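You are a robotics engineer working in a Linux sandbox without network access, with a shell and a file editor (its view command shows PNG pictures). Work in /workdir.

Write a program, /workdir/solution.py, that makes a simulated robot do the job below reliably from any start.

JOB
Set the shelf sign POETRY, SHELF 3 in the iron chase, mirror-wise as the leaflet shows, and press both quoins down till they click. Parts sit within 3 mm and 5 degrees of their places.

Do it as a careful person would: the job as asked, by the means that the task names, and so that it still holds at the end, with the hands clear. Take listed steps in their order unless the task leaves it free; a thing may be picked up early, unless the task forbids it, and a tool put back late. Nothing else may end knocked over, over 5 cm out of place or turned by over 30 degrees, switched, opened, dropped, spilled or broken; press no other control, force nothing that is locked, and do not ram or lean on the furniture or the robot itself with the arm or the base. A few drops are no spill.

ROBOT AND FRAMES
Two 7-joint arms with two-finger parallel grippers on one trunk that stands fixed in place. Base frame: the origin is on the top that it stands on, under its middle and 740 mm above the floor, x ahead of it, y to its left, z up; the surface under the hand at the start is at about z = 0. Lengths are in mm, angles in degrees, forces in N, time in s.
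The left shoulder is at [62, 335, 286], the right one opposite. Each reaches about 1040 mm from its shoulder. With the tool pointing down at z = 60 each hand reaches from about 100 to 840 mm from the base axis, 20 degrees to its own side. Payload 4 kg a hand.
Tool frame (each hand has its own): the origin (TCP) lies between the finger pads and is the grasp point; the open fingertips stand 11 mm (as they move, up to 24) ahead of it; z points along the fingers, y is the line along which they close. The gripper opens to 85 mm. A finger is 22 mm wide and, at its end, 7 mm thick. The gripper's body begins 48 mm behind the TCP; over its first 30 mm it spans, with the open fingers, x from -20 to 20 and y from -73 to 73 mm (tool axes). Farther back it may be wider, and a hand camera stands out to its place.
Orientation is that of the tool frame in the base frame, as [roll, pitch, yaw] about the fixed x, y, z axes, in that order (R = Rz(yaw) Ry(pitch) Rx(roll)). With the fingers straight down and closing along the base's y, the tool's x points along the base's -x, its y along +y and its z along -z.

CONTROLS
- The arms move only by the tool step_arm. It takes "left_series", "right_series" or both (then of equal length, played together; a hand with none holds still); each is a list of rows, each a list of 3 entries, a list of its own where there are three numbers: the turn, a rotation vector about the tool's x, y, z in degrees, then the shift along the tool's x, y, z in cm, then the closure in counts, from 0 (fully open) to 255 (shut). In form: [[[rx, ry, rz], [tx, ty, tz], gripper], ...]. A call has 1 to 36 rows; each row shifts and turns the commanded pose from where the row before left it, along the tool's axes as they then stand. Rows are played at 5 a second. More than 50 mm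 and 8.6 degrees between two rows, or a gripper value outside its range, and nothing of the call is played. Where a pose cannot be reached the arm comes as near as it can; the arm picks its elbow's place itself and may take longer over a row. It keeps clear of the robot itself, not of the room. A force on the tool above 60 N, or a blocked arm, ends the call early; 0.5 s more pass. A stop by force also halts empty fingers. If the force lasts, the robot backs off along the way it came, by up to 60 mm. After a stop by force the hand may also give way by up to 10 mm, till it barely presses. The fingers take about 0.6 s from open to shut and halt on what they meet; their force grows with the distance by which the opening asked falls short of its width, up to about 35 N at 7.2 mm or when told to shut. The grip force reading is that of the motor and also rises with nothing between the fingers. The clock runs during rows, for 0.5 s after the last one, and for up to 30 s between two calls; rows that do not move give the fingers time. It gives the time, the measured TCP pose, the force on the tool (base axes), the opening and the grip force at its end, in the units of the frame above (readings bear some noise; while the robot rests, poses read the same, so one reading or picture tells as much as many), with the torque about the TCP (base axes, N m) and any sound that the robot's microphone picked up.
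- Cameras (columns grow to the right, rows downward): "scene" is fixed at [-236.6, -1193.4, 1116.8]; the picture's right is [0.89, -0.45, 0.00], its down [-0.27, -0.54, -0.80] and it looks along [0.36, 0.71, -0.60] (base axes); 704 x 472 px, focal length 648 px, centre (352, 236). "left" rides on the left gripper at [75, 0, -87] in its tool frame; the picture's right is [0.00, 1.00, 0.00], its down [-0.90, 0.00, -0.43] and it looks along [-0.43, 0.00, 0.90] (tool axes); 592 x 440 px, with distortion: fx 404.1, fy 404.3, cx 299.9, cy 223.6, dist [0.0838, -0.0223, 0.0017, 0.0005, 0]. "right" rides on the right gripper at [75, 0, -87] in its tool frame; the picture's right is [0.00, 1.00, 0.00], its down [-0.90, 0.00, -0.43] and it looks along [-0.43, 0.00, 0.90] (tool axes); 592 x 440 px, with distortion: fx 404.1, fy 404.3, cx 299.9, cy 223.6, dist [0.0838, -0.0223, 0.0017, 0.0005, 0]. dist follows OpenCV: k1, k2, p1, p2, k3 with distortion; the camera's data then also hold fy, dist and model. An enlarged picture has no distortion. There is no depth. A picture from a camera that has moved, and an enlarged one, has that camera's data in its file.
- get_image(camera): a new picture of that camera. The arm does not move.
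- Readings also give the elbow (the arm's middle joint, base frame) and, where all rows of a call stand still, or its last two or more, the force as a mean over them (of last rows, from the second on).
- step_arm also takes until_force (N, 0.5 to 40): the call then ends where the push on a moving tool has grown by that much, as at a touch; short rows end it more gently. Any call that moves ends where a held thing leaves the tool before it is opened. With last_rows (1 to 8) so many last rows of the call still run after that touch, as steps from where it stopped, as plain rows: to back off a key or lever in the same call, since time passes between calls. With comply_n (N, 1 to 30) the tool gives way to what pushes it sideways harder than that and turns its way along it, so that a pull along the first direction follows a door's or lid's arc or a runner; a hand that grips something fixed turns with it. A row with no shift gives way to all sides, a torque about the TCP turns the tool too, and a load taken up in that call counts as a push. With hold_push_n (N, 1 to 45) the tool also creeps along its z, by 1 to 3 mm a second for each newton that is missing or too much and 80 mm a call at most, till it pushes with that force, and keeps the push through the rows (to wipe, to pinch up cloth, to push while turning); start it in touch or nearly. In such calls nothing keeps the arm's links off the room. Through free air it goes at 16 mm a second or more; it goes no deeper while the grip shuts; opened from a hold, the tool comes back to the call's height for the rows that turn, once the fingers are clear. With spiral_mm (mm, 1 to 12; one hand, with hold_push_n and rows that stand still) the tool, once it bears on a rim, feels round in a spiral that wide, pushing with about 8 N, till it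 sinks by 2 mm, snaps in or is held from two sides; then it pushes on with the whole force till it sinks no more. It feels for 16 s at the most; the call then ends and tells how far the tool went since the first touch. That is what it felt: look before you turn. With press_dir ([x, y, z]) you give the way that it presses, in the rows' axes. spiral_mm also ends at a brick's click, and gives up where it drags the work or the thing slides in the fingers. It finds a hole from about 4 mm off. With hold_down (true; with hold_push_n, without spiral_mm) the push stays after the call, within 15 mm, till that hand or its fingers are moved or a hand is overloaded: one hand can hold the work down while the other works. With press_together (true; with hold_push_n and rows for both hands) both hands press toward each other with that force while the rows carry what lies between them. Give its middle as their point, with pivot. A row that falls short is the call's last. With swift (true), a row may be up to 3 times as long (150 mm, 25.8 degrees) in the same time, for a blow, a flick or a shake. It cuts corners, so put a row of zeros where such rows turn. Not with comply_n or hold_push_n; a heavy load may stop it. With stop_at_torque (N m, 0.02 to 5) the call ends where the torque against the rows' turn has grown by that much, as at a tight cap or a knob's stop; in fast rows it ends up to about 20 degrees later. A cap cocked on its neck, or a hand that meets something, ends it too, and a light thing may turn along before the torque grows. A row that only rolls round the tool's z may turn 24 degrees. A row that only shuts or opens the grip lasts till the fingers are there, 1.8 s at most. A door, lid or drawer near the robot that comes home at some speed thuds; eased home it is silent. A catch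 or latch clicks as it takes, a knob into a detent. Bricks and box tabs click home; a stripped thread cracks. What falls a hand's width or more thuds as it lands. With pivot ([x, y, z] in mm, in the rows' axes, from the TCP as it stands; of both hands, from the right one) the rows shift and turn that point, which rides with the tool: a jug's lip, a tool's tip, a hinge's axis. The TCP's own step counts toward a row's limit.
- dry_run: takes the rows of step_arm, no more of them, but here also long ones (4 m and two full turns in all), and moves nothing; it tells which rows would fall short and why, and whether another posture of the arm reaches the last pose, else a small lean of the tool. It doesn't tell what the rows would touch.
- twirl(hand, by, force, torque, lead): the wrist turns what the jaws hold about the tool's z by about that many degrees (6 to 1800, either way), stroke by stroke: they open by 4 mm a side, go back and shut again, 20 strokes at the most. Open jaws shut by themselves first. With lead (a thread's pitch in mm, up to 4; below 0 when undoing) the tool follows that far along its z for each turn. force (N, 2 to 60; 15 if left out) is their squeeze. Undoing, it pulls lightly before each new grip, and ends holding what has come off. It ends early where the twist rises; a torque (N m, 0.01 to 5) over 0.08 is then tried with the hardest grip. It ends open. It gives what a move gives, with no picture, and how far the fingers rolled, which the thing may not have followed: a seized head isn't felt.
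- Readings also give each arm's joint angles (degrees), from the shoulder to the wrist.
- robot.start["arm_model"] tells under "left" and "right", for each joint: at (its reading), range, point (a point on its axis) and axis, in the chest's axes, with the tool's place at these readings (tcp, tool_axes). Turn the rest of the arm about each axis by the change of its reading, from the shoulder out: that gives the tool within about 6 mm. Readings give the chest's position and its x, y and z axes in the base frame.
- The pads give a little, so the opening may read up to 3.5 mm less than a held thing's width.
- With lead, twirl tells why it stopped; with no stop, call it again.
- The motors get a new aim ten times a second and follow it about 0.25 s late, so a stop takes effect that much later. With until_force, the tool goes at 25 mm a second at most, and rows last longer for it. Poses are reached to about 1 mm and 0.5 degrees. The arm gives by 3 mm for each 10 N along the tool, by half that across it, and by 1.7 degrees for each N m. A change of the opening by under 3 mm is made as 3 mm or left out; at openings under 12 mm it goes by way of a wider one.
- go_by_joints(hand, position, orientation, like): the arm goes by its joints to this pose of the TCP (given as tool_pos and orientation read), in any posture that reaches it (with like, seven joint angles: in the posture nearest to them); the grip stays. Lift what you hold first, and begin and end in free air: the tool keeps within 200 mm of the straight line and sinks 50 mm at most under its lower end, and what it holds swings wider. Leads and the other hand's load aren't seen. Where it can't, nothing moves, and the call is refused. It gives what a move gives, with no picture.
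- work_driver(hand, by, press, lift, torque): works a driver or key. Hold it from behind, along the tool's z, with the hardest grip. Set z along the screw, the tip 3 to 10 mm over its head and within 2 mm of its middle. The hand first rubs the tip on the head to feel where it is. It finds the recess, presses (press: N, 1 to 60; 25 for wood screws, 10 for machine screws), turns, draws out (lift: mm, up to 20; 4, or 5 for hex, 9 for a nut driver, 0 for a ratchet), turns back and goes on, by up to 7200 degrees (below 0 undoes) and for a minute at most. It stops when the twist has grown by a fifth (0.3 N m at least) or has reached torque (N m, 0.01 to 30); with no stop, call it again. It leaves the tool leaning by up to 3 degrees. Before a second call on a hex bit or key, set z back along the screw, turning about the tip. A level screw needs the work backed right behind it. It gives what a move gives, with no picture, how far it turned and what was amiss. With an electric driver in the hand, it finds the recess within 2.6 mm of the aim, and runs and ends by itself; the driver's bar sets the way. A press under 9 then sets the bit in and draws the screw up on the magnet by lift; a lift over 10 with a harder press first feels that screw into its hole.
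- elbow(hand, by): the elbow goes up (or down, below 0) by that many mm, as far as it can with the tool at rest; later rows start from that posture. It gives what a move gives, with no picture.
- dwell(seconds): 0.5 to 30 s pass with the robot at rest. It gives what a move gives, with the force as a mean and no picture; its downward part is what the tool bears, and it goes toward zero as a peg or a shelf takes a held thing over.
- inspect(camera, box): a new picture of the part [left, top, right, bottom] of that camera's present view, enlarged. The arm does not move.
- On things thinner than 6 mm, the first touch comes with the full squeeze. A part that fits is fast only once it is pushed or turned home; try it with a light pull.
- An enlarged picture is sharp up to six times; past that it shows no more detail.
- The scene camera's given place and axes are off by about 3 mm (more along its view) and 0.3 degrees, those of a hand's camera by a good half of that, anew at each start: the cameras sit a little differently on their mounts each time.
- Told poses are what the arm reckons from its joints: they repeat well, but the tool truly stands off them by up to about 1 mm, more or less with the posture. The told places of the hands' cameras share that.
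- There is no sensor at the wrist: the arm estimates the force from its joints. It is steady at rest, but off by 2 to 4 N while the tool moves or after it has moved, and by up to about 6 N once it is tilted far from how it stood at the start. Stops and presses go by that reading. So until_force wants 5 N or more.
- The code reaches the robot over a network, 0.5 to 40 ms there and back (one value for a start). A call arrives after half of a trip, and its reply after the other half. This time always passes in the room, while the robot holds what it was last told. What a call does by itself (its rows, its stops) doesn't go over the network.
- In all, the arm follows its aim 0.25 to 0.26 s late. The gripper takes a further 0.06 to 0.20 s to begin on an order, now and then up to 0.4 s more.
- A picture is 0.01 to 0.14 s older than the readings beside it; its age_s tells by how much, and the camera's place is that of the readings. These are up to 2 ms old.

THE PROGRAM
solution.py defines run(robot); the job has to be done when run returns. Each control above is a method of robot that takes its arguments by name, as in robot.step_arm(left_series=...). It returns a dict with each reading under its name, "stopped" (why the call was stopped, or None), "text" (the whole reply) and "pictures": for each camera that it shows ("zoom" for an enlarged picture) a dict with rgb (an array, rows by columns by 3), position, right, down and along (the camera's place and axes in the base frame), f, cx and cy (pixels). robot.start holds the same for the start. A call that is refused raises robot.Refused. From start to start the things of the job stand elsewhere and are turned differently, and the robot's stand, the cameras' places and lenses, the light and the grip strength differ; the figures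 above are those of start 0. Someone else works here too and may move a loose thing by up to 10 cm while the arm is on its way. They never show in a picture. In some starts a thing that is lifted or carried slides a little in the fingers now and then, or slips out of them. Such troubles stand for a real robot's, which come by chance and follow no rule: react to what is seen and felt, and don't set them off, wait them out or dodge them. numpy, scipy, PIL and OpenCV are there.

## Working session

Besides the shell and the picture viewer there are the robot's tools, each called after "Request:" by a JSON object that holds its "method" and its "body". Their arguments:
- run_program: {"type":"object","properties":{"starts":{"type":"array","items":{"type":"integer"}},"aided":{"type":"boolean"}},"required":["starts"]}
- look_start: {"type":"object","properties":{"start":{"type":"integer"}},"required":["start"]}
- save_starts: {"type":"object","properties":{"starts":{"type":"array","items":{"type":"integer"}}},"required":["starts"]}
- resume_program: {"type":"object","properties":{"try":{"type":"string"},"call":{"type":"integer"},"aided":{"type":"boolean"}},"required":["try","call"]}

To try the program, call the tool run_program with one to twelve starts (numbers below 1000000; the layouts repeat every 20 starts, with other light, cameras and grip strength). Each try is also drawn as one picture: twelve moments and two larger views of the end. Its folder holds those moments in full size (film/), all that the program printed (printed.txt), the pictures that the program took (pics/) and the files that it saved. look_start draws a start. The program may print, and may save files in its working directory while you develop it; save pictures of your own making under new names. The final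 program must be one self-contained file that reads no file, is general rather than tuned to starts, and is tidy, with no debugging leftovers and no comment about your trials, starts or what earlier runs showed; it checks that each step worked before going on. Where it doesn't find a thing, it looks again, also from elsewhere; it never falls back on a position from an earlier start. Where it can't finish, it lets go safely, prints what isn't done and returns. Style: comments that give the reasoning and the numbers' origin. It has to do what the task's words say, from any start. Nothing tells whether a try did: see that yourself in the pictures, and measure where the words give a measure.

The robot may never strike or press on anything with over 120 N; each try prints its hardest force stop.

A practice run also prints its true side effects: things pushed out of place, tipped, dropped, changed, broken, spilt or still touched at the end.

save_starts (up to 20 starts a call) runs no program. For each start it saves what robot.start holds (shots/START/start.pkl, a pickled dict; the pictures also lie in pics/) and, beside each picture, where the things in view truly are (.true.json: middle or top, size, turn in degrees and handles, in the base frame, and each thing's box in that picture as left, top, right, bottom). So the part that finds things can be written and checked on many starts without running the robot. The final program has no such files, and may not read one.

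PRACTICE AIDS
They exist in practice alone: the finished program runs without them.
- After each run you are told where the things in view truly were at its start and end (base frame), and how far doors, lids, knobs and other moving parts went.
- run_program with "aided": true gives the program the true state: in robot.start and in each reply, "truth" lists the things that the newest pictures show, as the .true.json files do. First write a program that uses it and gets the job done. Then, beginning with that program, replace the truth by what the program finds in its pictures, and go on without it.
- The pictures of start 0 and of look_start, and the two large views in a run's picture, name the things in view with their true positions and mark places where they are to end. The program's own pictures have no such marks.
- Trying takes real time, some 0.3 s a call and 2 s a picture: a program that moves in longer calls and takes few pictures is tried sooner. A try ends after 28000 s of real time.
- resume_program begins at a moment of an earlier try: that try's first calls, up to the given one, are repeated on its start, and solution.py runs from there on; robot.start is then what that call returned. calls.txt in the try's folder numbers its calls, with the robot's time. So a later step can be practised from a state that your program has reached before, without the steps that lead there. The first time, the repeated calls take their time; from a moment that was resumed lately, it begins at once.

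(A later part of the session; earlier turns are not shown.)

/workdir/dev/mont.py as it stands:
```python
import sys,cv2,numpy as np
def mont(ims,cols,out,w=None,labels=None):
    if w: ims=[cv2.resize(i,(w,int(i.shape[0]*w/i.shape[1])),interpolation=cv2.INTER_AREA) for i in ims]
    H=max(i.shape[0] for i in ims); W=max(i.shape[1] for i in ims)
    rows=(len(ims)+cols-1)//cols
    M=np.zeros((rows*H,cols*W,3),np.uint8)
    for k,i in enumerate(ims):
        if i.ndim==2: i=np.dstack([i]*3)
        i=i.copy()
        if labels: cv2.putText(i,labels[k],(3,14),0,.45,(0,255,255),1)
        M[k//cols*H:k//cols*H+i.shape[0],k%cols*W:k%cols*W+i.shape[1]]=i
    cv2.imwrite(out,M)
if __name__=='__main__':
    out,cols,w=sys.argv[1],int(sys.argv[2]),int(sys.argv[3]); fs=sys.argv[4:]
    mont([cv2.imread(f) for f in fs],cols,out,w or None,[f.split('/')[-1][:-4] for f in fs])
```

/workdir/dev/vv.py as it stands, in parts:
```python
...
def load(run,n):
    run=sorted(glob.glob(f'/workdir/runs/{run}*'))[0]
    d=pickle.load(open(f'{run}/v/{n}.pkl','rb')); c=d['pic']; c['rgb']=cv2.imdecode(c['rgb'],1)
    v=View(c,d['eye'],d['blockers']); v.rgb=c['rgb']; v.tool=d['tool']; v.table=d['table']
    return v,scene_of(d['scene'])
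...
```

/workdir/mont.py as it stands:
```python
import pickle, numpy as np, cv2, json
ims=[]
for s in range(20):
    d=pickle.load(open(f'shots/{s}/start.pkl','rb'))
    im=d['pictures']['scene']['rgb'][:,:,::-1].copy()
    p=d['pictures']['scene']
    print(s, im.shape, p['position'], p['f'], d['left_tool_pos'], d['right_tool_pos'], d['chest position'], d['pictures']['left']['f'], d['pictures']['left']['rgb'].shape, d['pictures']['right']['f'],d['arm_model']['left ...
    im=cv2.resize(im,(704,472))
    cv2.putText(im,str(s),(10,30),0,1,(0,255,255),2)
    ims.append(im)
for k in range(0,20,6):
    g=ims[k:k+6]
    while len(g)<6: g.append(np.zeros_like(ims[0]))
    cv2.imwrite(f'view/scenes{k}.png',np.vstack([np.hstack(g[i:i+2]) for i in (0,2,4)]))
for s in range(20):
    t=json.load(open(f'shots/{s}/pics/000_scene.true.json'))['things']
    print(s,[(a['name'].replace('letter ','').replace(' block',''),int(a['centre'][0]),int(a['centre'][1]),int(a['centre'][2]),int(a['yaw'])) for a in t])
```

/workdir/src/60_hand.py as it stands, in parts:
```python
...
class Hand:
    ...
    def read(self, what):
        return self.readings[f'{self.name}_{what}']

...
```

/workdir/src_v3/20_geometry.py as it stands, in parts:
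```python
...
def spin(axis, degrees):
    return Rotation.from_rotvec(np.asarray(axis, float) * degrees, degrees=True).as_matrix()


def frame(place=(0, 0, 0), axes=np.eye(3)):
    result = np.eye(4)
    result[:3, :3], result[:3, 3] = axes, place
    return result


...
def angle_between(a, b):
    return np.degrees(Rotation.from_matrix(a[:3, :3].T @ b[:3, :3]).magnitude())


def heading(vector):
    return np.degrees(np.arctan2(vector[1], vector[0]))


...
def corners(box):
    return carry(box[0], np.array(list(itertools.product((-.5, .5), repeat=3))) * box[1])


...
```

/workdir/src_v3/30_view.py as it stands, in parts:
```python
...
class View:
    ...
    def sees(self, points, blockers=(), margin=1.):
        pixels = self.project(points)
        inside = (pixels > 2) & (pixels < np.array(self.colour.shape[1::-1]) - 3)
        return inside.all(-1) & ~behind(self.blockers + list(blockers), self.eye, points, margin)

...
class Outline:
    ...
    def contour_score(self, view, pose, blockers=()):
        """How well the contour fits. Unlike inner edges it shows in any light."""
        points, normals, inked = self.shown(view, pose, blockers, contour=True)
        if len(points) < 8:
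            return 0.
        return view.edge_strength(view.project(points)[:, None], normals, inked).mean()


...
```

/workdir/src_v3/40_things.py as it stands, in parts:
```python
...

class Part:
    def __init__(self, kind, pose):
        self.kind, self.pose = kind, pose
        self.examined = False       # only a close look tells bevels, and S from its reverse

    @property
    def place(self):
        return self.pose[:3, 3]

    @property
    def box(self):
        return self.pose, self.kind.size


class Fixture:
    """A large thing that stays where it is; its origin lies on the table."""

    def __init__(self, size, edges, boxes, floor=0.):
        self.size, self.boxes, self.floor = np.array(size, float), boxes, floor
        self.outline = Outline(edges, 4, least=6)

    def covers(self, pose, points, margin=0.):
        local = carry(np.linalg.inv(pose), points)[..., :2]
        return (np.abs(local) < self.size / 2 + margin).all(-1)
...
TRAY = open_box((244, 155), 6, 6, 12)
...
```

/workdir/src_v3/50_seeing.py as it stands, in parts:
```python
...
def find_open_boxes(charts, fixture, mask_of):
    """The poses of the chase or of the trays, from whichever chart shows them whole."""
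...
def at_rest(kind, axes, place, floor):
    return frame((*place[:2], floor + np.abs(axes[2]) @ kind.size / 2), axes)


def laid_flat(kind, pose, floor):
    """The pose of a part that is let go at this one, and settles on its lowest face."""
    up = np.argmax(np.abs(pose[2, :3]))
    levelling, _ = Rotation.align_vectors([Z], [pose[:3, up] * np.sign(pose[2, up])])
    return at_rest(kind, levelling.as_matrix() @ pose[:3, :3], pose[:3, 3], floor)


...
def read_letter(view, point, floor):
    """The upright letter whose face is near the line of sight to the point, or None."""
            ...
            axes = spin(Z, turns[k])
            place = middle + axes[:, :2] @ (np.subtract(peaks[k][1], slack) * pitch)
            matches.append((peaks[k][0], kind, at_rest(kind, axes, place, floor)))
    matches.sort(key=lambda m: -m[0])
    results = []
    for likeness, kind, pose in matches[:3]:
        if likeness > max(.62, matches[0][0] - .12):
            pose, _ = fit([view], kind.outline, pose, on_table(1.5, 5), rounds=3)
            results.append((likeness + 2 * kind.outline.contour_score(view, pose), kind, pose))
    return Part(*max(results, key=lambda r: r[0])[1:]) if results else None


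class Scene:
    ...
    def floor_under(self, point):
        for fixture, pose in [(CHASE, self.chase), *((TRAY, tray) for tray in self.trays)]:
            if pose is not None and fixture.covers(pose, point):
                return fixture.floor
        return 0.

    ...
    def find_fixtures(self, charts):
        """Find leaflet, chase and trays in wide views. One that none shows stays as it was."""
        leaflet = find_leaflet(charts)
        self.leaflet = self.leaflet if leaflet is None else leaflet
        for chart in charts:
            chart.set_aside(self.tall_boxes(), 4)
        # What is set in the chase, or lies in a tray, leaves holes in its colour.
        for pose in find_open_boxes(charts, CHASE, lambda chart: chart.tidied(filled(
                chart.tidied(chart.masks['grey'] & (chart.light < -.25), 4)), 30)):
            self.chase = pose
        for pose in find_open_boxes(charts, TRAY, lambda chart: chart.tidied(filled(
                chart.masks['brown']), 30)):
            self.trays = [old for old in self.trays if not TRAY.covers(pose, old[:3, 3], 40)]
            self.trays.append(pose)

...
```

```bash
cd /workdir && cat dev/tail.py dev/build.py dev/vv.py dev/lib.py; ls runs | tail -30
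```

```text
# ---- dev tail
import pickle, os, time, glob, sys
np.set_printoptions(suppress=True,precision=1,linewidth=200)
LOG=open('log.txt','w'); NV=[0]; NC=[0]; T0=time.time(); JOB=[]
def log(*a): print(*a,file=LOG,flush=True)
def f1(v): return '('+' '.join(f'{x:.1f}' for x in np.ravel(v))+')'
def pp(P): return f1(P[:3,3])+f'h{heading(P[:3,0]):.1f}'+('' if P[2,2]>.999 else 'up'+f1(P[:3,2]))
def tp(P): return f1(P[:3,3])+f1(yaw_and_tilt(P))
class Spy:
    def __init__(s,r): s._r=r; s.start=r.start; s.Refused=r.Refused; s.t=r.start['time_s']
    def __getattr__(s,n):
        def f(**k):
            r=getattr(s._r,n)(**k); NC[0]+=1
            if n=='step_arm':
                s.t=r['time_s']; h='left' if 'left_series' in k else 'right'
                ex={a:b for a,b in r.items() if not a.startswith(('left','right','chest','text','time','pict','stopped','truth'))}
                if r['stopped'] or ex: log(f'   #{NC[0]} t{s.t} STOP',h,r['stopped'],ex or '',r[h+'_tool_pos'],r[h+'_contact_force'],r[h+'_opening'])
            if n=='go_by_joints' and r['stopped']: log('   GBJ',r['text'][:200])
            if n=='dry_run' and 'every row is in reach' not in r['text']: log('   dry',r['text'][:160])
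            return r
        return f
_view=Hand.view
def _v(self,zoom_on=None):
    pics=[]; op=self.picture
    def pic(*a): pics.append(op(*a)); return pics[-1]
    self.picture=pic; v=_view(self,zoom_on); del self.picture
    NV[0]+=1; v.n=NV[0]; os.makedirs('v',exist_ok=True); sc=JOB[0].scene
    c=dict(pics[-1]); c['rgb']=cv2.imencode('.png',np.ascontiguousarray(c['rgb']))[1]
    pickle.dump(dict(pic=c,eye=v.eye,blockers=v.blockers,tool=self.pose,table=self.table,scene=dump_scene(sc)),open(f'v/{v.n}.pkl','wb'))
    return v
Hand.view=_v
def dump_scene(sc): return dict(chase=sc.chase,leaflet=sc.leaflet,trays=list(sc.trays),loose=[(p.kind.name,p.pose,p.examined) for p in sc.loose],forme=[(p.kind.name,p.pose) for p in sc.forme])
def wrap(cls,name,after=None,before=None):
    f=getattr(cls,name)
    def g(self,*a,**k):
        b=before(self,*a,**k) if before else None
        try: r=f(self,*a,**k)
        except (Mishap,Stuck) as e:
            if not getattr(e,'told',0): log(f'  !! {name} #{NC[0]} v{NV[0]}',type(e).__name__,e); e.told=1
            raise
        if after: after(self,r,b,*a,**k)
        return r
    setattr(cls,name,g)
def save(self,slot):
    t=self.hands[0].robot.t
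    log(f'== {len(self.scene.forme)} {slot.kind.name} call {NC[0]} t {t} real {time.time()-T0:.0f}')
    pickle.dump(dict(scene=dump_scene(self.scene),hands=[(h.aim,h.counts,h.parked,h.eye,h.table) for h in self.hands]),open(f'state_{len(self.scene.forme)}.pkl','wb'))
wrap(Job,'fill',before=save)
wrap(Job,'survey',after=lambda s,r,b,*a:log(' survey',f'v{NV[0]}','chase',None if s.scene.chase is None else pp(s.scene.chase),'trays',len(s.scene.trays),' '.join(p.kind.name[:5]+'(%d,%d)'%tuple(p.place[:2]) for p in s.scene.loose)))
wrap(Job,'examine',before=lambda s,p,*a:list(s.scene.loose),after=lambda s,r,b,p,*a:log(' exam',f'v{NV[0]}',p.kind.name,pp(p.pose),'->',[q.kind.name+pp(q.pose)+'*'*q.examined for q in s.scene.loose if q not in b],'gone',[q.kind.name for q in b if q not in s.scene.loose and q is not p]))
wrap(Job,'pick_up',after=lambda s,r,b,m:log(' pick',f'v{NV[0]}',m.hand.name,tp(m.pick),'->',tp(m.put),'slot' if m.slot else 'spot','op',m.hand.read('opening'),f'w{m.width:.1f}','err',f1((m.hand.pose-m.hand.aim)[:3,3]),'fit',FIT[0]))
for n in('carry_over','put_in_chase','put_on_table','push_home','press_quoin','find','park'): wrap(Job,n)
FIT=['']; _fit=fit
def fit(views,outline,pose,*a,**k):
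    p,s=_fit(views,outline,pose,*a,**k); FIT[0]=f'{s:.2f}'+f1((p-pose)[:2,3])+f'{angle_between(p,pose):.1f}'; return p,s
wrap(Job,'refit_chase',after=lambda s,r,b,v,*a:log('   chase',f'v{v.n}',FIT[0]))
def offs(p,sl): return p.kind.name[:2]+f1([*(p.pose-sl.home)[:2,3],wrapped(heading(p.pose[:3,0])-heading(sl.home[:3,0]))])
wrap(Job,'check_forme',after=lambda s,r,b,v:log('   forme',' '.join(offs(p,sl)+'!'*(p in r) for p,sl in list(zip(s.scene.forme,SLOTS))[-5:]),'amiss',[p.kind.name for p in r]))
def _nh(self,view,tool,hold,pose,score,kind):
    h=np.linalg.inv(tool)@pose; log('   hold',f'v{view.n}',f'{score:.2f}','d',f1((h-hold)[:3,3]),f1(Rotation.from_matrix(h[:3,:3]@hold[:3,:3].T).as_rotvec(degrees=True)))
Job.note_hold=_nh
def _np(self,hand,seat,hold):
    e='' if seat is None else 'part '+f1((np.linalg.inv(seat)@hand.pose@hold)[:3,3])
    log('   put',e,'tool',f1(hand.pose[:3,3]),'aim-',f1((hand.aim-hand.pose)[:3,3]),'F',hand.read('contact_force'))
Job.note_put=_np
_init=Job.__init__
def _i(self,robot):
    _init(self,Spy(robot)); JOB[:]=[self]
    if robot.start['time_s']>0:
        d=pickle.load(open(open('/workdir/dev/resume.txt').read().strip(),'rb')); sc=self.scene; q=d['scene']
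        sc.chase,sc.leaflet,sc.trays=q['chase'],q['leaflet'],q['trays']
        for n,P,e in q['loose']: sc.loose.append(Part(KINDS.get(n,LUMP),P)); sc.loose[-1].examined=e
        sc.forme=[Part(KINDS[n],P) for n,P in q['forme']]
        for h,x in zip(self.hands,d['hands']): h.aim,h.counts,h.parked,h.eye,h.table=x
Job.__init__=_i

_mv=Hand.move
def _m(self,poses,*a,**k):
    r=_mv(self,poses,*a,**k)
    if r=='it fell short': log('   SHORT',self.name,'want',tp(poses[-1]),'got',tp(self.pose),'j',self.read('joint angles'),self.readings['text'][:200].replace('\n','|'))
    return r
Hand.move=_m
import glob,sys
s=''.join(open(f).read() for f in sorted(glob.glob('/workdir/src/*.py')))
for f in sys.argv[1:]: s+='\n\n'+open(f).read()
open('/workdir/solution.py','w').write(s); print(len(s.splitlines()),'lines')
import sys; sys.path.insert(0,'/workdir/dev')
from lib import *
def scene_of(q):
    sc=Scene(); sc.chase,sc.leaflet,sc.trays=q['chase'],q['leaflet'],q['trays']
    for n,P,e in q['loose']: sc.loose.append(Part(KINDS.get(n,LUMP),P)); sc.loose[-1].examined=e
    sc.forme=[Part(KINDS[n],P) for n,P in q['forme']]; return sc
def load(run,n):
    run=sorted(glob.glob(f'/workdir/runs/{run}*'))[0]
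    d=pickle.load(open(f'{run}/v/{n}.pkl','rb')); c=d['pic']; c['rgb']=cv2.imdecode(c['rgb'],1)
    v=View(c,d['eye'],d['blockers']); v.rgb=c['rgb']; v.tool=d['tool']; v.table=d['table']
    return v,scene_of(d['scene'])
def overlay(v,sc,k=1,extra=()):
    im=cv2.resize(np.ascontiguousarray(v.rgb[:,:,::-1]),None,fx=k,fy=k,interpolation=cv2.INTER_CUBIC)
    if sc.chase is not None:
        draw(v.rgb,v,CHASE.outline,sc.chase,k,sc.forme_boxes(),im)
        for p in sc.forme: draw(v.rgb,v,p.kind.outline,sc.chase@p.pose,k,sc.forme_boxes(but=p),im,(255,255,0))
    for p in sc.loose+list(extra): draw(v.rgb,v,p.kind.outline,p.pose,k,(),im,(255,0,255))
    return im
COL={'red':(0,0,255),'blue':(255,0,0),'brown':(20,70,140),'grey':(160,160,160),'wood':(0,220,255),'table':(0,80,0)}
def chartim(ch):
    im=cv2.remap(np.ascontiguousarray(ch.view.rgb[:,:,::-1]),ch.view.project(ch.points).astype(np.float32),None,cv2.INTER_LINEAR); im[~ch.valid]//=3
    m=np.zeros_like(im)
    for k,c in COL.items(): m[ch.masks[k]&ch.valid]=c
    return np.hstack([im,m])[::-1].copy()
if __name__=='__main__':
    # vv.py run [plain] n n n
    a=sys.argv[2:]; plain=a[0]=='p'; a=a[plain:]
    ims=[]
    for n in a:
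        v,sc=load(sys.argv[1],n); ims.append(np.ascontiguousarray(v.rgb[:,:,::-1]) if plain else overlay(v,sc))
    mont(ims,min(3,len(ims)) if len(ims)!=4 else 2,'/workdir/view/a.png',labels=a)
import glob,pickle,json,sys,time
for f in sorted(glob.glob('/workdir/src/*.py')): exec(compile(open(f).read(),f,'exec'))
np.set_printoptions(suppress=True,precision=2,linewidth=200)
from mont import mont
def undist(c):
    if 'dist' not in c: return c
    K=np.array([[c['f'],0,c['cx']-.5],[0,c['fy'],c['cy']-.5],[0,0,1]]); K2=K.copy(); K2[1,1]=c['f']
    d=dict(c); d['rgb']=cv2.undistort(np.ascontiguousarray(c['rgb']),K,np.array(c['dist']),None,K2); del d['dist']; return d
def tool(r,h): return frame(r[h+'_tool_pos'],Rotation.from_euler('xyz',r[h+'_orientation'],degrees=True).as_matrix())
def draw(rgb,view,outline,pose,k=1,blockers=(),im=None,col=(0,255,0)):
    if im is None: im=cv2.resize(np.ascontiguousarray(rgb[:,:,::-1]),None,fx=k,fy=k,interpolation=cv2.INTER_CUBIC)
    p,n,i=outline.shown(view,pose,blockers)
    for u in view.project(p): cv2.circle(im,tuple(np.rint(((u+.5)*k-.5)*16).astype(int)),10,col,-1,cv2.LINE_AA,4)
    return im
def pad_outline_dev():
    yi,yo,zt,zb,x=44.3,49.6,7.8,-26.3,11
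    E=[]
    for s in(1,-1):
        q=[(x,s*yi,zb),(x,s*yi,zt-2),(x,s*yo,zt-2),(x,s*yo,zb)]
        E+=[(q[0],q[1],X,X,False),(q[2],q[3],X,X,False)]+[(q[3],q[0],X,X,False)]*3+[((x,s*yi,zt),(x,s*yo,zt),X,X,False)]*2
    return Outline(E,1.)
def calib(pic,T):
    c=dict(undist(pic))
    for k in('right','down','along'): c[k]=np.array(c[k])@T[:3,:3]
    P,s=max((fit([View(c,(75,0,-86.8))],pad_outline_dev(),frame(z*Z),[(False,a,5) for a in(X,Y,Z)],rounds=5) for z in(-4,0,4)),key=lambda r:r[1])
    return np.array([75,0,-86.8])-P[:3,3],s
def truth(n):
    T={}
    for f in glob.glob(f'/workdir/shots/{n%20}/pics/*.true.json'):
        for t in json.load(open(f))['things']: T[(t['name'],tuple(t['centre']))]=t
    return list(T.values())
def kname(n):
    if n.startswith('letter'): return n.split()[1].upper()
    return {'narrow quad':'quad','word space block':'word space','figure three block':'3'}.get(n,n)
NEED=sorted(list('POETRYSHELF3AN')+['quad','quad','word space','long reglet','long reglet','short reglet','red quoin','blue quoin'])
def compare(sc,s,quiet=False):
    import collections
    got=collections.Counter(p.kind.name for p in sc.loose); need=collections.Counter(NEED); msg=[]; E=[]
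    for t in truth(s):
        n=kname(t['name'])
        if n=='iron chase':
            msg.append('chase %s %.1f'%((sc.chase[:2,3]-t['centre'][:2]).round(1),wrapped(heading(sc.chase[:3,0])-t['yaw'])) if sc.chase is not None else 'NO CHASE'); continue
        c=[p for p in sc.loose if p.kind.name==n and np.linalg.norm(p.place[:2]-t['centre'][:2])<12]
        if not c: msg.append(f'MISS {n} {t["centre"]}'); continue
        p=c[0]; e=p.place-t['centre']; a=min(angle_between(p.pose,frame(axes=spin(Z,t['yaw'])@q)) for q in p.kind.alike); E.append((np.linalg.norm(e[:2]),min(a,abs(180-a),abs(90-a))))
        if np.linalg.norm(e)>3 or a>5: msg.append(f'{n} {e.round(1)} {a:.0f}')
    print(s,'missing',dict(need-got),'extra',[(p.kind.name,p.place[:2].round().tolist()) for p in sc.loose if p.kind.name in (got-need)],'trays',len(sc.trays),'leaf',None if sc.leaflet is None else (sc.leaflet[:2,3].round().tolist(),float(round(heading(sc.leaflet[:3,0]),1))),'err',np.mean(E,0),np.max(E,0),msg)
010_start106
010_start107
010_start108
010_start109
010_start110
010_start111
011_start0
012_start0
013_start12
013_start13
013_start14
013_start15
013_start16
013_start17
013_start18
013_start19
013_start2
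013_start6
013_start7
013_start8
014_start0
015_start0
016_start0
016_start12
017_start0
018_start0
019_start1
019_start12
020_start12
021_start1
```

```bash
cd /workdir && grep -n "== 19" runs/019_start12/log.txt runs/019_start1/log.txt; echo /workdir/runs/019_start12/state_19.pkl > dev/resume.txt; python3 dev/build.py dev/tail.py; sed -n 1,60p runs/019_start12/log.txt | cut -c1-220
```

```text
runs/019_start12/log.txt:162:== 19 red quoin call 446 t 535.1 real 499
runs/019_start1/log.txt:165:== 19 red quoin call 466 t 595.0 real 537
1873 lines
 survey v8 chase (363.7 -19.3 0.0)h-90.2 trays 2 S(391,-330) quad(402,-197) N(389,226) E(306,128) 3(283,-285) O(418,-244) L(440,282) A(457,340) short(251,-183) H(269,398) F(476,15) Y(471,-362) word (223,-37) T(504,-438) 
== 0 quad call 23 t 18.6 real 31
 exam v9 quad (402.1 -197.3 14.5)h166.5 -> ['quad(403.9 -197.4 14.5)h166.9*'] gone []
 pick v10 right (397.1 -195.9 40.7)(-13.1 0.0) -> (402.0 -101.0 39.9)(269.8 0.0) slot op 34.1 w34.0 err (0.1 0.0 0.3) fit 0.88(0.1 0.1)0.3
   hold v11 0.76 d (-0.5 0.0 -0.6) (0.0 -2.1 -0.0)
   chase v11 0.79(1.8 -0.9)0.4
   put part (0.3 -0.6 0.7) tool (404.0 -102.2 39.6) aim- (2.4 -2.6 0.5) F [-4.6, 5.9, -1.8]
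   chase v12 0.79(-0.1 -0.1)0.1
   forme qu(-0.4 -0.2 0.1) amiss []
== 1 P call 43 t 63.9 real 52
 exam v13 P (525.4 -189.2 11.5)h-38.8 -> ['P(527.9 -189.7 11.5)h-41.4*'] gone []
 pick v14 right (526.2 -188.3 38.0)(-41.4 0.0) -> (404.2 -89.8 43.2)(-89.9 0.0) slot op 34.1 w34.0 err (0.5 -0.0 0.4) fit 0.72(-0.4 -0.2)0.6
   hold v15 0.73 d (-0.4 0.0 0.1) (-0.0 0.1 -0.0)
   chase v15 0.77(0.1 0.1)0.0
   put part (0.3 -0.4 1.1) tool (404.0 -90.5 42.5) aim- (2.2 -2.5 0.7) F [-3.9, 5.6, -1.8]
   chase v16 0.77(0.2 -0.4)0.1
   forme qu(-0.3 -0.4 0.3) P(-1.3 -0.2 -0.2) amiss []
== 2 O call 63 t 81.9 real 69
 exam v17 O (418.9 -244.8 17.5)h166.6 -> ['O(420.0 -245.9 17.5)h-12.4*', 'L(367.7 -307.7 17.5)h179.4'] gone []
 pick v18 right (420.4 -246.0 44.0)(-12.4 0.0) -> (404.5 -68.4 43.2)(90.2 0.0) slot op 34.1 w34.0 err (0.2 0.4 -0.2) fit 0.77(0.5 0.9)0.0
   hold v19 0.76 d (0.6 0.0 -0.7) (0.0 1.3 0.0)
   chase v19 0.79(-1.2 2.1)0.5
   put part (1.6 0.2 1.2) tool (404.1 -67.6 42.9) aim- (1.6 -1.3 0.3) F [-2.5, 3.8, -0.7]
   chase v20 0.80(0.7 -0.4)0.4
   forme qu(0.4 -0.5 0.3) P(0.7 -0.3 -0.1) O(0.9 -0.3 -0.3) amiss []
== 3 E call 83 t 103.2 real 90
 exam v21 E (306.2 128.3 11.5)h78.7 -> ['E(307.1 128.7 11.5)h78.8*'] gone []
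 pick v22 right (306.5 125.6 38.0)(78.8 0.0) -> (403.9 -41.6 43.2)(-89.7 0.0) slot op 34.1 w34.0 err (0.0 -0.1 0.1) fit 0.74(0.9 -0.7)0.0
   hold v23 0.71 d (-0.2 0.0 0.5) (0.0 0.4 -0.0)
   chase v23 0.82(0.8 -0.4)0.5
   put part (1.1 -0.5 0.9) tool (404.0 -43.5 42.2) aim- (2.5 -1.9 1.0) F [-2.6, 4.2, -2.3]
   chase v24 0.81(-0.8 -0.2)0.4
   forme qu(0.6 -0.4 -0.4) P(0.6 -0.3 0.4) O(0.7 -0.2 -0.3) E(0.7 -0.0 0.4) amiss []
== 4 T call 103 t 122.6 real 109
 exam v25 T (504.1 -438.8 11.5)h142.9 -> ['T(504.1 -439.4 11.5)h143.9*'] gone []
 pick v26 right (505.7 -440.5 38.0)(-36.1 0.0) -> (403.8 -22.6 43.2)(90.2 0.0) slot op 34.1 w34.0 err (0.0 -0.4 -0.2) fit 0.78(1.3 0.1)0.1
   hold v27 0.68 d (0.4 0.0 -1.1) (-0.0 -0.7 -0.0)
   chase v27 0.79(-0.7 2.2)0.4
   put part (1.9 0.6 1.5) tool (403.8 -21.9 42.7) aim- (1.4 -1.0 0.5) F [-3.3, 2.7, -0.6]
   chase v28 0.81(1.3 -1.1)0.6
   forme qu(1.0 -0.0 0.0) P(1.2 0.2 0.2) O(1.2 0.2 -0.2) E(1.4 0.1 0.4) T(0.9 -0.0 -0.2) amiss []
== 5 R call 123 t 144.6 real 130
 exam v29 R (515.3 -123.6 11.5)h99.5 -> ['R(517.1 -123.8 11.5)h100.1*', 'L(456.5 -180.1 17.5)h90.1'] gone []
 pick v30 right (517.3 -125.2 38.0)(-79.9 0.0) -> (404.4 0.5 43.2)(90.0 0.0) slot op 34.1 w34.0 err (0.3 -0.3 0.1) fit 0.71(0.2 -0.1)0.0
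   hold v31 0.64 d (0.6 0.0 -1.1) (0.0 1.5 0.0)
   chase v31 0.77(-0.8 -0.6)0.1
   put part (0.8 0.2 1.4) tool (404.0 -0.8 43.3) aim- (1.6 -2.1 -0.1) F [-4.1, 2.1, -0.4]
   chase v32 0.79(0.0 -0.2)0.0
   forme P(-0.1 -0.0 0.4) O(-0.1 0.1 -0.2) E(0.3 -0.0 0.3) T(0.3 -0.1 0.0) R(0.7 -0.1 0.4) amiss []
== 6 Y call 143 t 168.2 real 152
 exam v33 Y (471.5 -362.8 17.5)h57.5 -> ['Y(472.7 -364.5 17.5)h57.1*'] gone []
 pick v34 right (472.2 -365.3 44.0)(237.1 0.0) -> (403.6 22.9 43.2)(90.1 0.0) slot op 34.1 w34.0 err (-0.0 0.3 -0.4) fit 0.82(-0.4 0.0)0.2
   hold v35 0.71 d (-0.1 0.0 -0.5) (-0.0 0.4 0.0)
   chase v35 0.76(0.4 0.4)0.0
   put part (1.3 -0.3 2.2) tool (403.8 21.6 43.7) aim- (2.2 -1.6 -0.5) F [-3.4, 2.5, -1.0]
   chase v36 0.76(-0.7 -0.8)0.1
   forme O(0.3 0.2 0.1) E(0.8 -0.0 0.1) T(0.8 0.0 -0.6) R(1.2 -0.0 0.4) Y(1.0 -0.2 0.2) amiss []
== 7 quad call 163 t 196.4 real 178
 exam v37 quad (531.4 131.7 8.5)h163.6 -> ['quad(533.5 132.5 8.5)h164.4*'] gone []
 pick v38 right (526.8 134.4 34.7)(164.4 0.0) -> (403.4 46.5 39.9)(90.0 0.0) slot op 34.1 w34.0 err (-0.1 -0.1 0.0) fit 0.74(-0.5 -0.9)0.0
```

Request:
{"method": "resume_program", "body": {"try": "019_start12", "call": 446}}

```text
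start 12: the program ran to its end; ended at 635 s after 84 calls; force stops 0; side effects: none; picture: runs/022_start12/film.png
truly, at the start (base frame, mm): iron chase middle [365.0, -20.0, 8.0], turned -90.0 degrees; narrow quad middle [532.0, 132.0, 9.0], turned 164.0 degrees; letter p block middle [527.0, -190.0, 12.0], turned -41.0 degrees; letter o block middle [420.0, -246.0, 18.0], turned 167.0 degrees; letter e block middle [214.0, 184.0, 12.0], turned -170.0 degrees; letter t block middle [504.0, -440.0, 12.0], turned 144.0 degrees; letter r block middle [516.0, -124.0, 12.0], turned 100.0 degrees; letter y block middle [472.0, -364.0, 18.0], turned 57.0 degrees; narrow quad middle [403.0, -198.0, 15.0], turned -13.0 degrees; long reglet middle [162.0, 86.0, 9.0], turned -26.0 degrees; letter s block middle [392.0, -331.0, 18.0], turned 82.0 degrees; letter h block middle [270.0, 398.0, 12.0], turned -64.0 degrees; letter e block middle [307.0, 128.0, 12.0], turned 79.0 degrees; letter l block middle [442.0, 282.0, 18.0], turned -5.0 degrees; letter f block middle [478.0, 16.0, 12.0], turned 104.0 degrees; word space block middle [225.0, -39.0, 9.0], turned -3.0 degrees
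truly, at the end (base frame, mm): iron chase middle [365.0, -20.0, 8.0], turned -90.0 degrees; narrow quad middle [404.0, 38.0, 13.0], turned 90.0 degrees; letter p block middle [404.0, -92.0, 16.0], turned -90.0 degrees; letter o block middle [404.0, -69.0, 16.0], turned -90.0 degrees; letter e block middle [356.0, -57.0, 16.0], turned -90.0 degrees; letter t block middle [404.0, -26.0, 16.0], turned -90.0 degrees; letter r block middle [404.0, -3.0, 16.0], turned -90.0 degrees; letter y block middle [404.0, 20.0, 16.0], turned -90.0 degrees; narrow quad middle [404.0, -109.0, 13.0], turned -90.0 degrees; long reglet middle [332.0, -35.0, 13.0], turned -90.0 degrees; letter s block middle [356.0, -103.0, 16.0], turned -90.0 degrees; letter h block middle [356.0, -79.0, 16.0], turned -90.0 degrees; letter e block middle [404.0, -46.0, 16.0], turned -90.0 degrees; letter l block middle [356.0, -38.0, 16.0], turned -90.0 degrees; letter f block middle [356.0, -19.0, 16.0], turned -90.0 degrees; word space block middle [356.0, 7.0, 13.0], turned -90.0 degrees
```

```bash
cd /workdir && cut -c1-240 runs/022_start12/log.txt; cat runs/022_start12/printed.txt
```

```text
== 19 red quoin call 0 t 535.1 real 176
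 exam v2 red quoin (144.6 -52.4 7.5)h58.1up(0.8 -0.5 0.0) -> ['red quoin(144.8 -53.5 7.5)h-122.1up(-0.8 0.5 0.0)*'] gone []
 pick v3 left (144.8 -53.5 19.4)(-32.1 0.0) -> (190.0 -60.0 20.6)(-72.0 0.0) spot op 72.0 w71.6 err (-0.0 -0.0 0.2) fit 0.83(1.6 -1.3)0.9
   hold v4 0.78 d (-1.6 0.0 1.0) (0.0 -2.4 -0.0)
 exam v6 red quoin (189.9 -59.1 7.5)h-162.0up(-0.3 1.0 -0.0) -> ['red quoin(189.0 -57.6 7.5)h-162.3up(-0.3 1.0 0.0)*'] gone []
 pick v7 right (186.4 -49.4 20.7)(107.7 -30.0) -> (197.6 -70.8 20.2)(125.0 60.0) spot op 72.0 w71.6 err (-0.6 0.3 0.2) fit 0.86(-0.3 1.9)0.2
   hold v8 0.84 d (-2.3 0.0 2.9) (-0.0 1.2 0.0)
 exam v10 red quoin (189.6 -59.6 10.4)h-144.7 -> ['red quoin(189.9 -58.8 10.4)h-144.5*'] gone []
 pick v11 right (189.9 -58.8 39.5)(35.5 0.0) -> (317.9 -35.4 46.7)(89.9 0.0) slot op 13.9 w15.0 err (-0.3 0.0 0.2) fit 0.83(-0.6 0.0)0.0
   hold v12 0.85 d (-0.4 0.0 2.0) (-0.0 -0.2 -0.0)
   chase v12 0.83(-0.3 1.4)0.2
   put part (0.5 -0.1 3.2) tool (317.4 -34.2 45.8) aim- (0.1 0.5 0.9) F [-1.8, -0.9, -0.9]
   chase v13 0.83(0.2 0.1)0.2
   forme 3(0.1 0.2 0.2) lo(-0.2 -0.2 -0.1) sh(0.4 -0.2 0.1) bl(-0.5 -0.6 -0.3) re(1.1 -0.1 0.0) amiss ['quad', 'long reglet', 'word space']
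   chase v14 0.78(0.3 -0.7)0.4
   forme 3(-0.2 0.6 0.1) lo(-0.2 -0.2 -0.1) sh(0.8 0.5 0.7) bl(0.0 0.1 0.0) re(1.1 -0.1 0.0) amiss ['quad', 'long reglet', 'word space']
   #70 t613.3 STOP right stopped in row 1 (right hand): the force on the tool changed by as much as was asked; the commanded pose now lies on the row's line, as far along as the tool got  [373.1, 69.2, 49.9] [0.0, -0.1, 1.0] 0.0
   #71 t615.4 STOP right None {'heard': 'snap'} [372.8, 69.1, 48.8] [-3.7, -3.7, 19.0] 0.0
   put  tool (372.8 69.1 48.8) aim- (0.3 0.1 1.1) F [-3.7, -3.7, 19.0]
   chase v16 0.82(-0.9 1.4)0.6
   forme 3(1.0 -0.1 0.4) lo(-0.4 -0.1 0.0) sh(0.8 0.5 0.7) bl(0.0 0.1 0.0) re(1.0 0.3 0.2) amiss ['quad', 'long reglet', 'word space']
   #78 t622.8 STOP right stopped in row 1 (right hand): the force on the tool changed by as much as was asked; the commanded pose now lies on the row's line, as far along as the tool got  [318.4, -35.8, 50.2] [-0.6, 1.1, 1.0] 0.0
   put  tool (318.6 -35.4 49.9) aim- (-0.2 -0.4 0.3) F [-3.6, -2.5, 19.0]
   #80 t627.1 STOP right None {'heard': 'snap'} [317.7, -35.4, 48.8] [-5.3, -6.5, 33.2] 0.0
   put  tool (317.7 -35.4 48.8) aim- (0.7 -0.4 1.4) F [-5.3, -6.5, 33.2]
```

View /workdir/runs/022_start12/film.png

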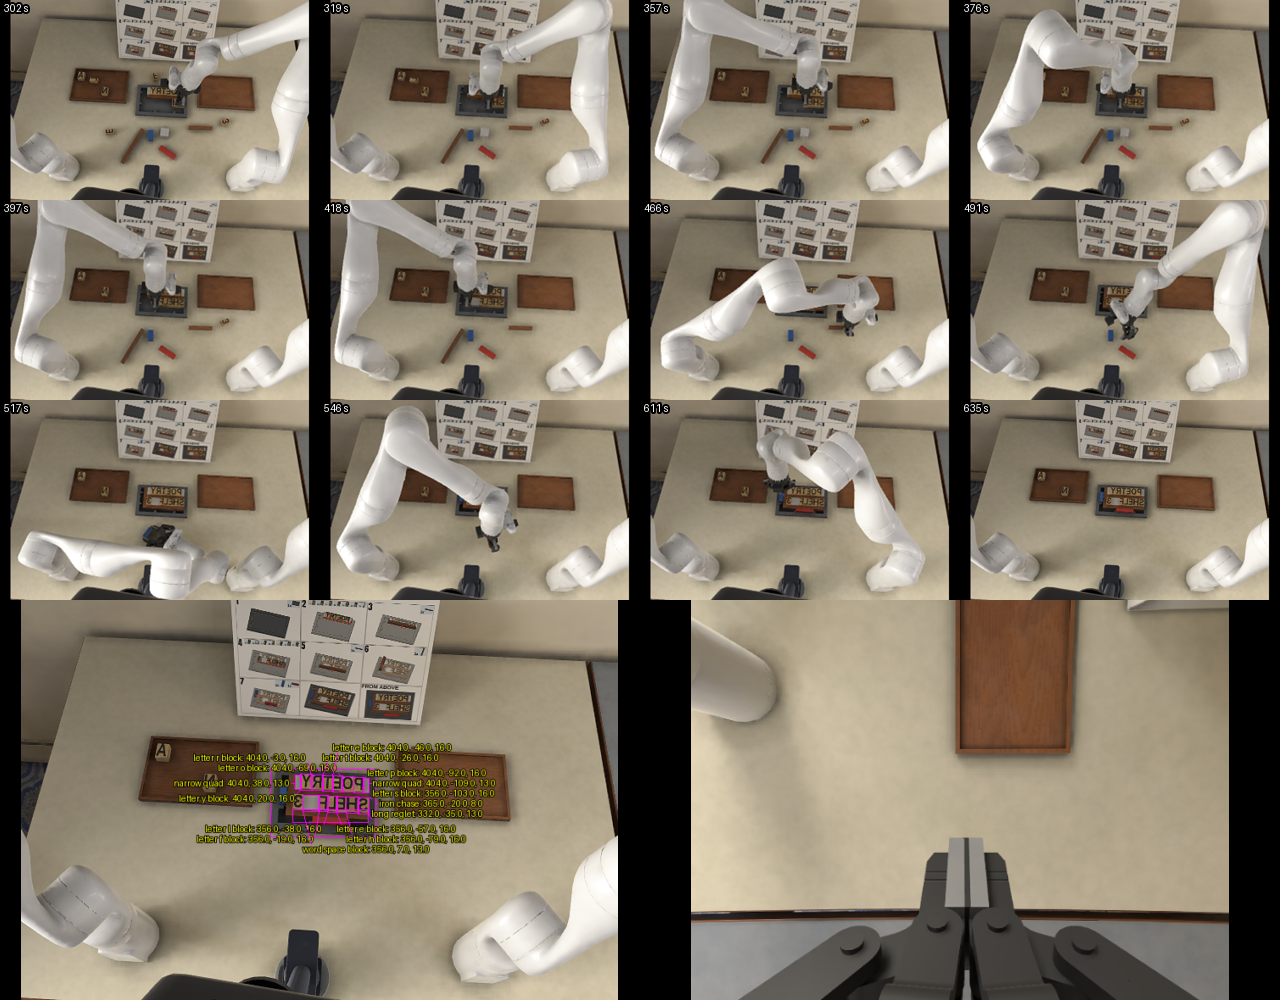

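```bash
cd /workdir && cat dev/t_hunt.py dev/exp_drop.py dev/t_fake.py; grep -h "forme " runs/019_start*/log.txt | grep -c '!' ; grep -h "forme " runs/019_start*/log.txt | grep '! amiss' | cut -c1-200; grep -h -B3 -A3 "left the tool" runs/01[4-8]_start0/log.txt | cut -c1-220 | head -40
```

```text
from vv import *
runs=sys.argv[1:]; ims=[]; labs=[]
for run in runs:
  run,_,sel=run.partition(':')
  for ci,c in enumerate(pickle.load(open(glob.glob(f'/workdir/runs/{run}*')[0]+'/cases.pkl','rb'))):
    if sel and str(ci) not in sel.split(','): continue
    t0=time.time(); vs=[load(run,n) for n in c['views']]; sc=vs[0][1]; vs=[v for v,_ in vs]; k=KINDS[c['kind']]; tr=np.array(c['truth']['centre'])
    sc.loose=[p for p in sc.loose if not(p.kind is k and np.linalg.norm(p.place-tr)<5)]
    h=Hunt(sc,k,[(vs[0],vs[0].table)],c['drop'][:3,3]); pt=h.sighting(c['drop'][:3,3])
    print(run,ci,k.name,'drop',c['drop'][:2,3]-tr[:2],'sight',None if pt is None else pt[:2]-tr[:2],c['truth']['yaw'],c['truth']['tilt'])
    if pt is None: pt=c['drop'][:3,3]
    h=Hunt(sc,k,[(v,v.table) for v in vs],pt); t1=time.time()
    p=h.find(sc,pt)
    if p is None: print('   none'); continue
    P=p.pose; print('    %.2f'%h.score,P[:3,3]-tr,'up',P[:3,2],'hx %.0f'%heading(P[:3,0]),'cs',[round(float(k.outline.contour_score(v,P)),2) for v in vs],'t',round(t1-t0,1),round(time.time()-t1,1))
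    for v in vs[1:4:2]:
        im=draw(v.rgb,v,k.outline,P); u=np.clip(v.project(tr).astype(int),(140,110),(452,330)); ims.append(im[u[1]-110:u[1]+110,u[0]-140:u[0]+140].copy()); labs.append(f'{ci} {k.name}')
mont(ims,6,'/workdir/view/a.png',labels=labs)

def run(robot):
    job=Job(robot); sc=job.scene; pl=job.planner
    rng=np.random.default_rng(int(robot.start['time_s']*10)); cases=[]
    C=sc.chase
    spots={'chase':[carry(C,(x,y,0)) for x,y in [(70,30),(-75,-25),(-15,22),(40,-45),(-60,62),(105,-10)]],
           'tray':[carry(t,(x,y,0)) for t in sc.trays for x,y in [(-60,-72),(50,0),(118,20),(20,74)]]}
    parts=[p for p in sc.loose if p.kind.name not in('A','N','something')]; rng.shuffle(parts)
    parts.sort(key=lambda p:p.kind.material=='brown')
    nb=0
    for part in parts[-11:]:
        try:
            if part not in sc.loose: continue
            k=part.kind; pl0=part.place
            job.examine(part); part=next((p for p in sc.loose if p.kind is k and p.examined),None)
            if part is None: continue
            if k.material=='brown': nb+=1; tg=[spots['tray'][1],spots['tray'][4],carry(C,(0,0,0))][nb%3]
            else:
                key='chase' if spots['chase'] and rng.random()<.7 else 'tray'
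                tg=spots[key].pop(0) if key=='chase' else spots[key][rng.integers(8)]
            tg=tg+rng.uniform(-6,6,3)*(X+Y)
            obs=sc.obstacles(but=part); mv=None
            for m,tilt in itertools.islice(pl.picks(part,pl.shifting_grips(part),obs,3),30):
                yaw=yaw_and_tilt(m.pick)[0]
                for d in (0,40,-40,90,-90):
                    m.put=pointing(tg+(m.pick[2,3]+12)*Z,yaw+d,tilt)
                    if m.hand.strain(m.put)<20 and pl.is_playable(m,m.put,obs): mv=m; break
                if mv: break
            if not mv: continue
            hold=job.pick_up(mv); h=mv.hand
            h.go([shifted(h.aim,(HOVER+12)*Z)]); a=rng.uniform(0,360); run_up=spin(Z,a)@X*rng.uniform(5,30)
            job.travel(h,shifted(mv.put,HOVER*Z-run_up*1.5),[(hold,k.size)])
            h.set_opening(mv.width+20,now=False); h.move([shifted(h.aim,run_up*3)],mm=np.linalg.norm(run_up)+.1)
            drop=(shifted(mv.put,HOVER*Z)@hold)
            h=job.look_down_on(drop[:3,3]*(X+Y),300); h.view(); first=NV[0]
            tr=h.robot._r.get_image(camera=h.name).get('truth')
            tr=tr['things'] if isinstance(tr,dict) else tr
            kn=lambda n: n.split()[1].upper() if n.startswith('letter') else {'narrow quad':'quad','word space block':'word space','figure three block':'3'}.get(n,n)
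            t=min((t for t in tr if kn(t['name'])==k.name),key=lambda t:np.linalg.norm(np.subtract(t['centre'],drop[:3,3])[:2]))
            pt=np.array(t['centre'],float)+rng.uniform(-6,6,3)
            b0=yaw_and_tilt(h.aim)[0]
            for b in (0,90,180,270):
                h=job.look_down_on(pt,max(175,1.7*k.size.max()),bearing=b0+b)
                if h: h.view()
            log('CASE',k.name,first,NV[0],t)
            cases.append(dict(kind=k.name,views=list(range(first,NV[0]+1)),truth=t,drop=drop)); pickle.dump(cases,open('cases.pkl','wb'))
            if k.material!='brown': sc.loose.append(Part(LUMP,frame(t['centre'])))
        except (Mishap,ValueError) as e:
            log('skip',e); job.recover()
from vv import *
import re
def stats(v,p):
    k=p.kind; pts,n,ink=k.outline.shown(v,p.pose,contour=True); s=v.edge_strength(v.project(pts)[:,None],n,ink)[:,0]
    return round(float(s[ink].mean()),2),round(float(s[~ink].mean()),2)
T=[];F=[]
for run in ('019_start12','019_start1','016_start0'):
    for m in re.finditer(r" exam v(\d+) ([A-Z3]) \(([-\d.]+) ([-\d.]+) ([-\d.]+)\)",open(f'/workdir/runs/{run}/log.txt').read()):
        v,sc=load(run,int(m[1])); pt=np.array([float(x) for x in m.groups()[2:]]); p=read_letter(v,pt,sc.floor_under(pt))
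        if p: T.append(stats(v,p))
    _,sc=load(run,9)
    for n in range(1,9):
        v,_=load(run,n)
        for q in sc.loose:
            if q.kind.is_letter and v.sees(corners(q.box)).all() and np.abs((q.place-v.eye)[:2]).max()<.6*v.eye[2]:
                p=read_letter(v,q.place,sc.floor_under(q.place))
                if p and p.kind is q.kind: F.append(stats(v,p))
print('close',len(T),np.percentile(T,(0,5,50),axis=0).T); print('far',len(F),np.percentile(F,(0,2,5,50),axis=0).T)
for n in (23,33,44,56):
    v,sc=load('018',n); p=read_letter(v,np.array([398,328,16.]),6); print(n,p and (p.kind.name,stats(v,p)))
for run in('020','021'):
  for c in pickle.load(open(glob.glob(f'/workdir/runs/{run}*')[0]+'/cases.pkl','rb')):
    if len(c['kind'])==1 and c['truth']['tilt']>5:
        o=[]
        for n in c['views']:
            v,sc=load(run,n); pt=np.array(c['truth']['centre']); p=read_letter(v,pt,sc.floor_under(pt)); o.append(p and (p.kind.name,stats(v,p)))
        print(c['kind'],o)
12
== 0 quad call 20 t 28.4 real 31
 exam v9 quad (347.7 -337.3 8.5)h156.4 -> ['quad(346.8 -337.7 8.5)h156.5*'] gone []
 pick v10 right (353.2 -340.5 34.7)(-23.5 0.0) -> (403.2 47.2 39.9)(89.9 0.0) slot op 34.1 w34.0 err (-0.3 0.2 -0.1) fit 0.69(0.6 0.6)1.2
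   #32 t54.6 STOP right stopped in row 1 (right hand): the held thing left the tool; the commanded pose is now the measured one  [356.4, -336.6, 79.8] [-1.6, -1.1, -0.6] 0.0
  !! carry_over #32 v10 Mishap the right hand stopped: stopped in row 1 (right hand): the held thing left the tool; the commanded pose is now the measured one
 exam v11 quad (152.8 168.3 8.5)h-146.9 -> ['quad(153.4 168.8 8.5)h-144.2*'] gone []
 pick v12 right (159.1 172.9 34.7)(35.8 0.0) -> (403.2 47.2 39.9)(89.9 0.0) slot op 34.1 w34.0 err (0.3 -0.2 0.4) fit 0.74(0.2 0.1)0.1
   hold v13 0.72 d (0.3 0.0 -3.0) (0.0 -3.4 0.0)
--
   SHORT right want (360.0 -490.0 410.0)(90.0 22.0) got (364.8 -483.7 405.4)(87.8 21.2) j [-175.1, -27.6, -97.9, 77.4, -35.7, 117.3, 157.5] time_s: 170.3|left_tool_pos: [360.5, 489.7, 410.8]|left_orientation: [-179.8, -2
 exam v32 E (277.1 361.6 11.5)h168.7 -> ['E(276.7 362.7 11.5)h168.6*'] gone []
 pick v33 left (284.5 361.1 36.0)(-11.4 -12.0) -> (404.6 110.7 41.7)(90.0 -12.0) slot op 34.1 w34.0 err (-0.1 0.0 0.3) fit 0.75(-0.0 -0.3)0.2
   #130 t187.1 STOP left stopped in row 8 (left hand): the held thing left the tool; the commanded pose is now the measured one  [347.0, 299.4, 83.1] [-0.6, 0.7, -0.2] 7.5
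  !! carry_over #130 v33 Mishap the left hand stopped: stopped in row 8 (left hand): the held thing left the tool; the commanded pose is now the measured one
 exam v34 E (617.3 403.6 11.5)h84.1 -> ['E(617.1 404.5 11.5)h86.1*'] gone []
 pick v35 left (616.9 401.3 36.5)(86.1 0.0) -> (404.6 105.8 41.7)(270.0 0.0) slot op 34.1 w34.0 err (-0.4 0.3 -0.1) fit 0.71(0.1 -0.4)0.4
   hold v36 0.76 d (1.1 0.0 -0.5) (0.0 -0.1 0.0)
```

```bash
cd /workdir && rm -rf src_v4 && cp -r src src_v4 && python3 - <<'EOF'
import re
def sub(path, old, new, count=1):
    s=open(path).read()
    assert s.count(old)>=1, (path, old[:60])
    open(path,'w').write(s.replace(old,new) if count==0 else s.replace(old,new,count))

# geometry
sub('src/20_geometry.py','''def heading(vector):''','''def squared(axes, to):
    """The axes, turned the shortest way that lays one of them along this direction."""
    nearest = axes[:, np.argmax(np.abs(to @ axes))]
    return Rotation.align_vectors([to], [nearest * np.sign(nearest @ to)])[0].as_matrix() @ axes


def heading(vector):''')

# things
sub('src/40_things.py','''class Part:
    def __init__(self, kind, pose):
        self.kind, self.pose = kind, pose
        self.examined = False       # only a close look tells bevels, and S from its reverse
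''','''class Part:
    def __init__(self, kind, pose):
        self.kind, self.pose = kind, pose
        self.examined = False       # only a close look tells bevels, and S from its reverse
        self.has_fallen = False     # then its pose is too unsure to set it straight away
        self.pushes = 0             # how often it was pushed toward its place in the chase
''')
sub('src/40_things.py','''    @property
    def box(self):
        return self.pose, self.kind.size
''','''    @property
    def box(self):
        return self.pose, self.kind.size

    @property
    def is_flat(self):
        return np.abs(self.pose[2, :3]).max() > .999

    @property
    def is_upright(self):
        return any(self.pose[2, :3] @ axes[:, 2] > .999 for axes in self.kind.alike)

    def strays_from(self, pose):
        """How far its farthest corner is from where it would be at that pose."""
        return min(np.linalg.norm(corners((self.pose @ frame(axes=axes), self.kind.size))
                                  - corners((pose, self.kind.size)), axis=1).max()
                   for axes in self.kind.alike)
''')

# seeing
sub('src/50_seeing.py','''    up = np.argmax(np.abs(pose[2, :3]))
    levelling, _ = Rotation.align_vectors([Z], [pose[:3, up] * np.sign(pose[2, up])])
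    return at_rest(kind, levelling.as_matrix() @ pose[:3, :3], pose[:3, 3], floor)
''','''    return at_rest(kind, squared(pose[:3, :3], Z), pose[:3, 3], floor)
''')
sub('src/50_seeing.py','''            results.append((likeness + 2 * kind.outline.contour_score(view, pose), kind, pose))
    return''','''            # A true letter's contour scores 0.6 to 0.85, a block on its side 0.55 at most.
            contour = kind.outline.contour_score(view, pose)
            if contour > .56:
                results.append((likeness + 2 * contour, kind, pose))
    return''')
sub('src/50_seeing.py','''            self.chase = pose
        for pose in find_open_boxes(charts, TRAY''','''            # Once parts hide the lugs, the way round that is known is the better guess.
            is_reversed = self.forme and angle_between(pose, self.chase) > 90
            self.chase = pose @ frame(axes=spin(Z, 180 if is_reversed else 0))
        for pose in find_open_boxes(charts, TRAY''')
EOF
cat > dev/t_fake2.py <<'EOF'
from vv import *
import re
T=[];F=[]
for run in ('019_start12','019_start1','016_start0'):
    _,sc=load(run,9)
    for n in range(1,9):
        v,_=load(run,n)
        for q in sc.loose:
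            if q.kind.is_letter and v.sees(corners(q.box)).all() and np.abs((q.place-v.eye)[:2]).max()<.8*v.eye[2]:
                p=read_letter(v,q.place,sc.floor_under(q.place))
                F.append(p.kind.outline.contour_score(v,p.pose) if p and p.kind is q.kind else 0)
print(len(F),np.sort(F)[:15],np.median(F))
EOF
cd dev && python3 t_fake2.py; python3 t_fake.py 2>&1 | tail -12 | cut -c1-200
```

```text
132 [0.7  0.73 0.73 0.74 0.74 0.74 0.74 0.74 0.74 0.75 0.75 0.75 0.75 0.75 0.75] 0.7711852929529145
 [0.77 0.78 0.81]]
far 132 [[0.52 0.63 0.65 0.75]
 [0.73 0.75 0.76 0.79]]
23 None
33 None
44 None
56 None
L [None, None, None, None, None]
F [None, None, None, None, None]
E [None, None, None, None, None]
R [None, None, None, None, None]
S [None, None, None, None, None]
```

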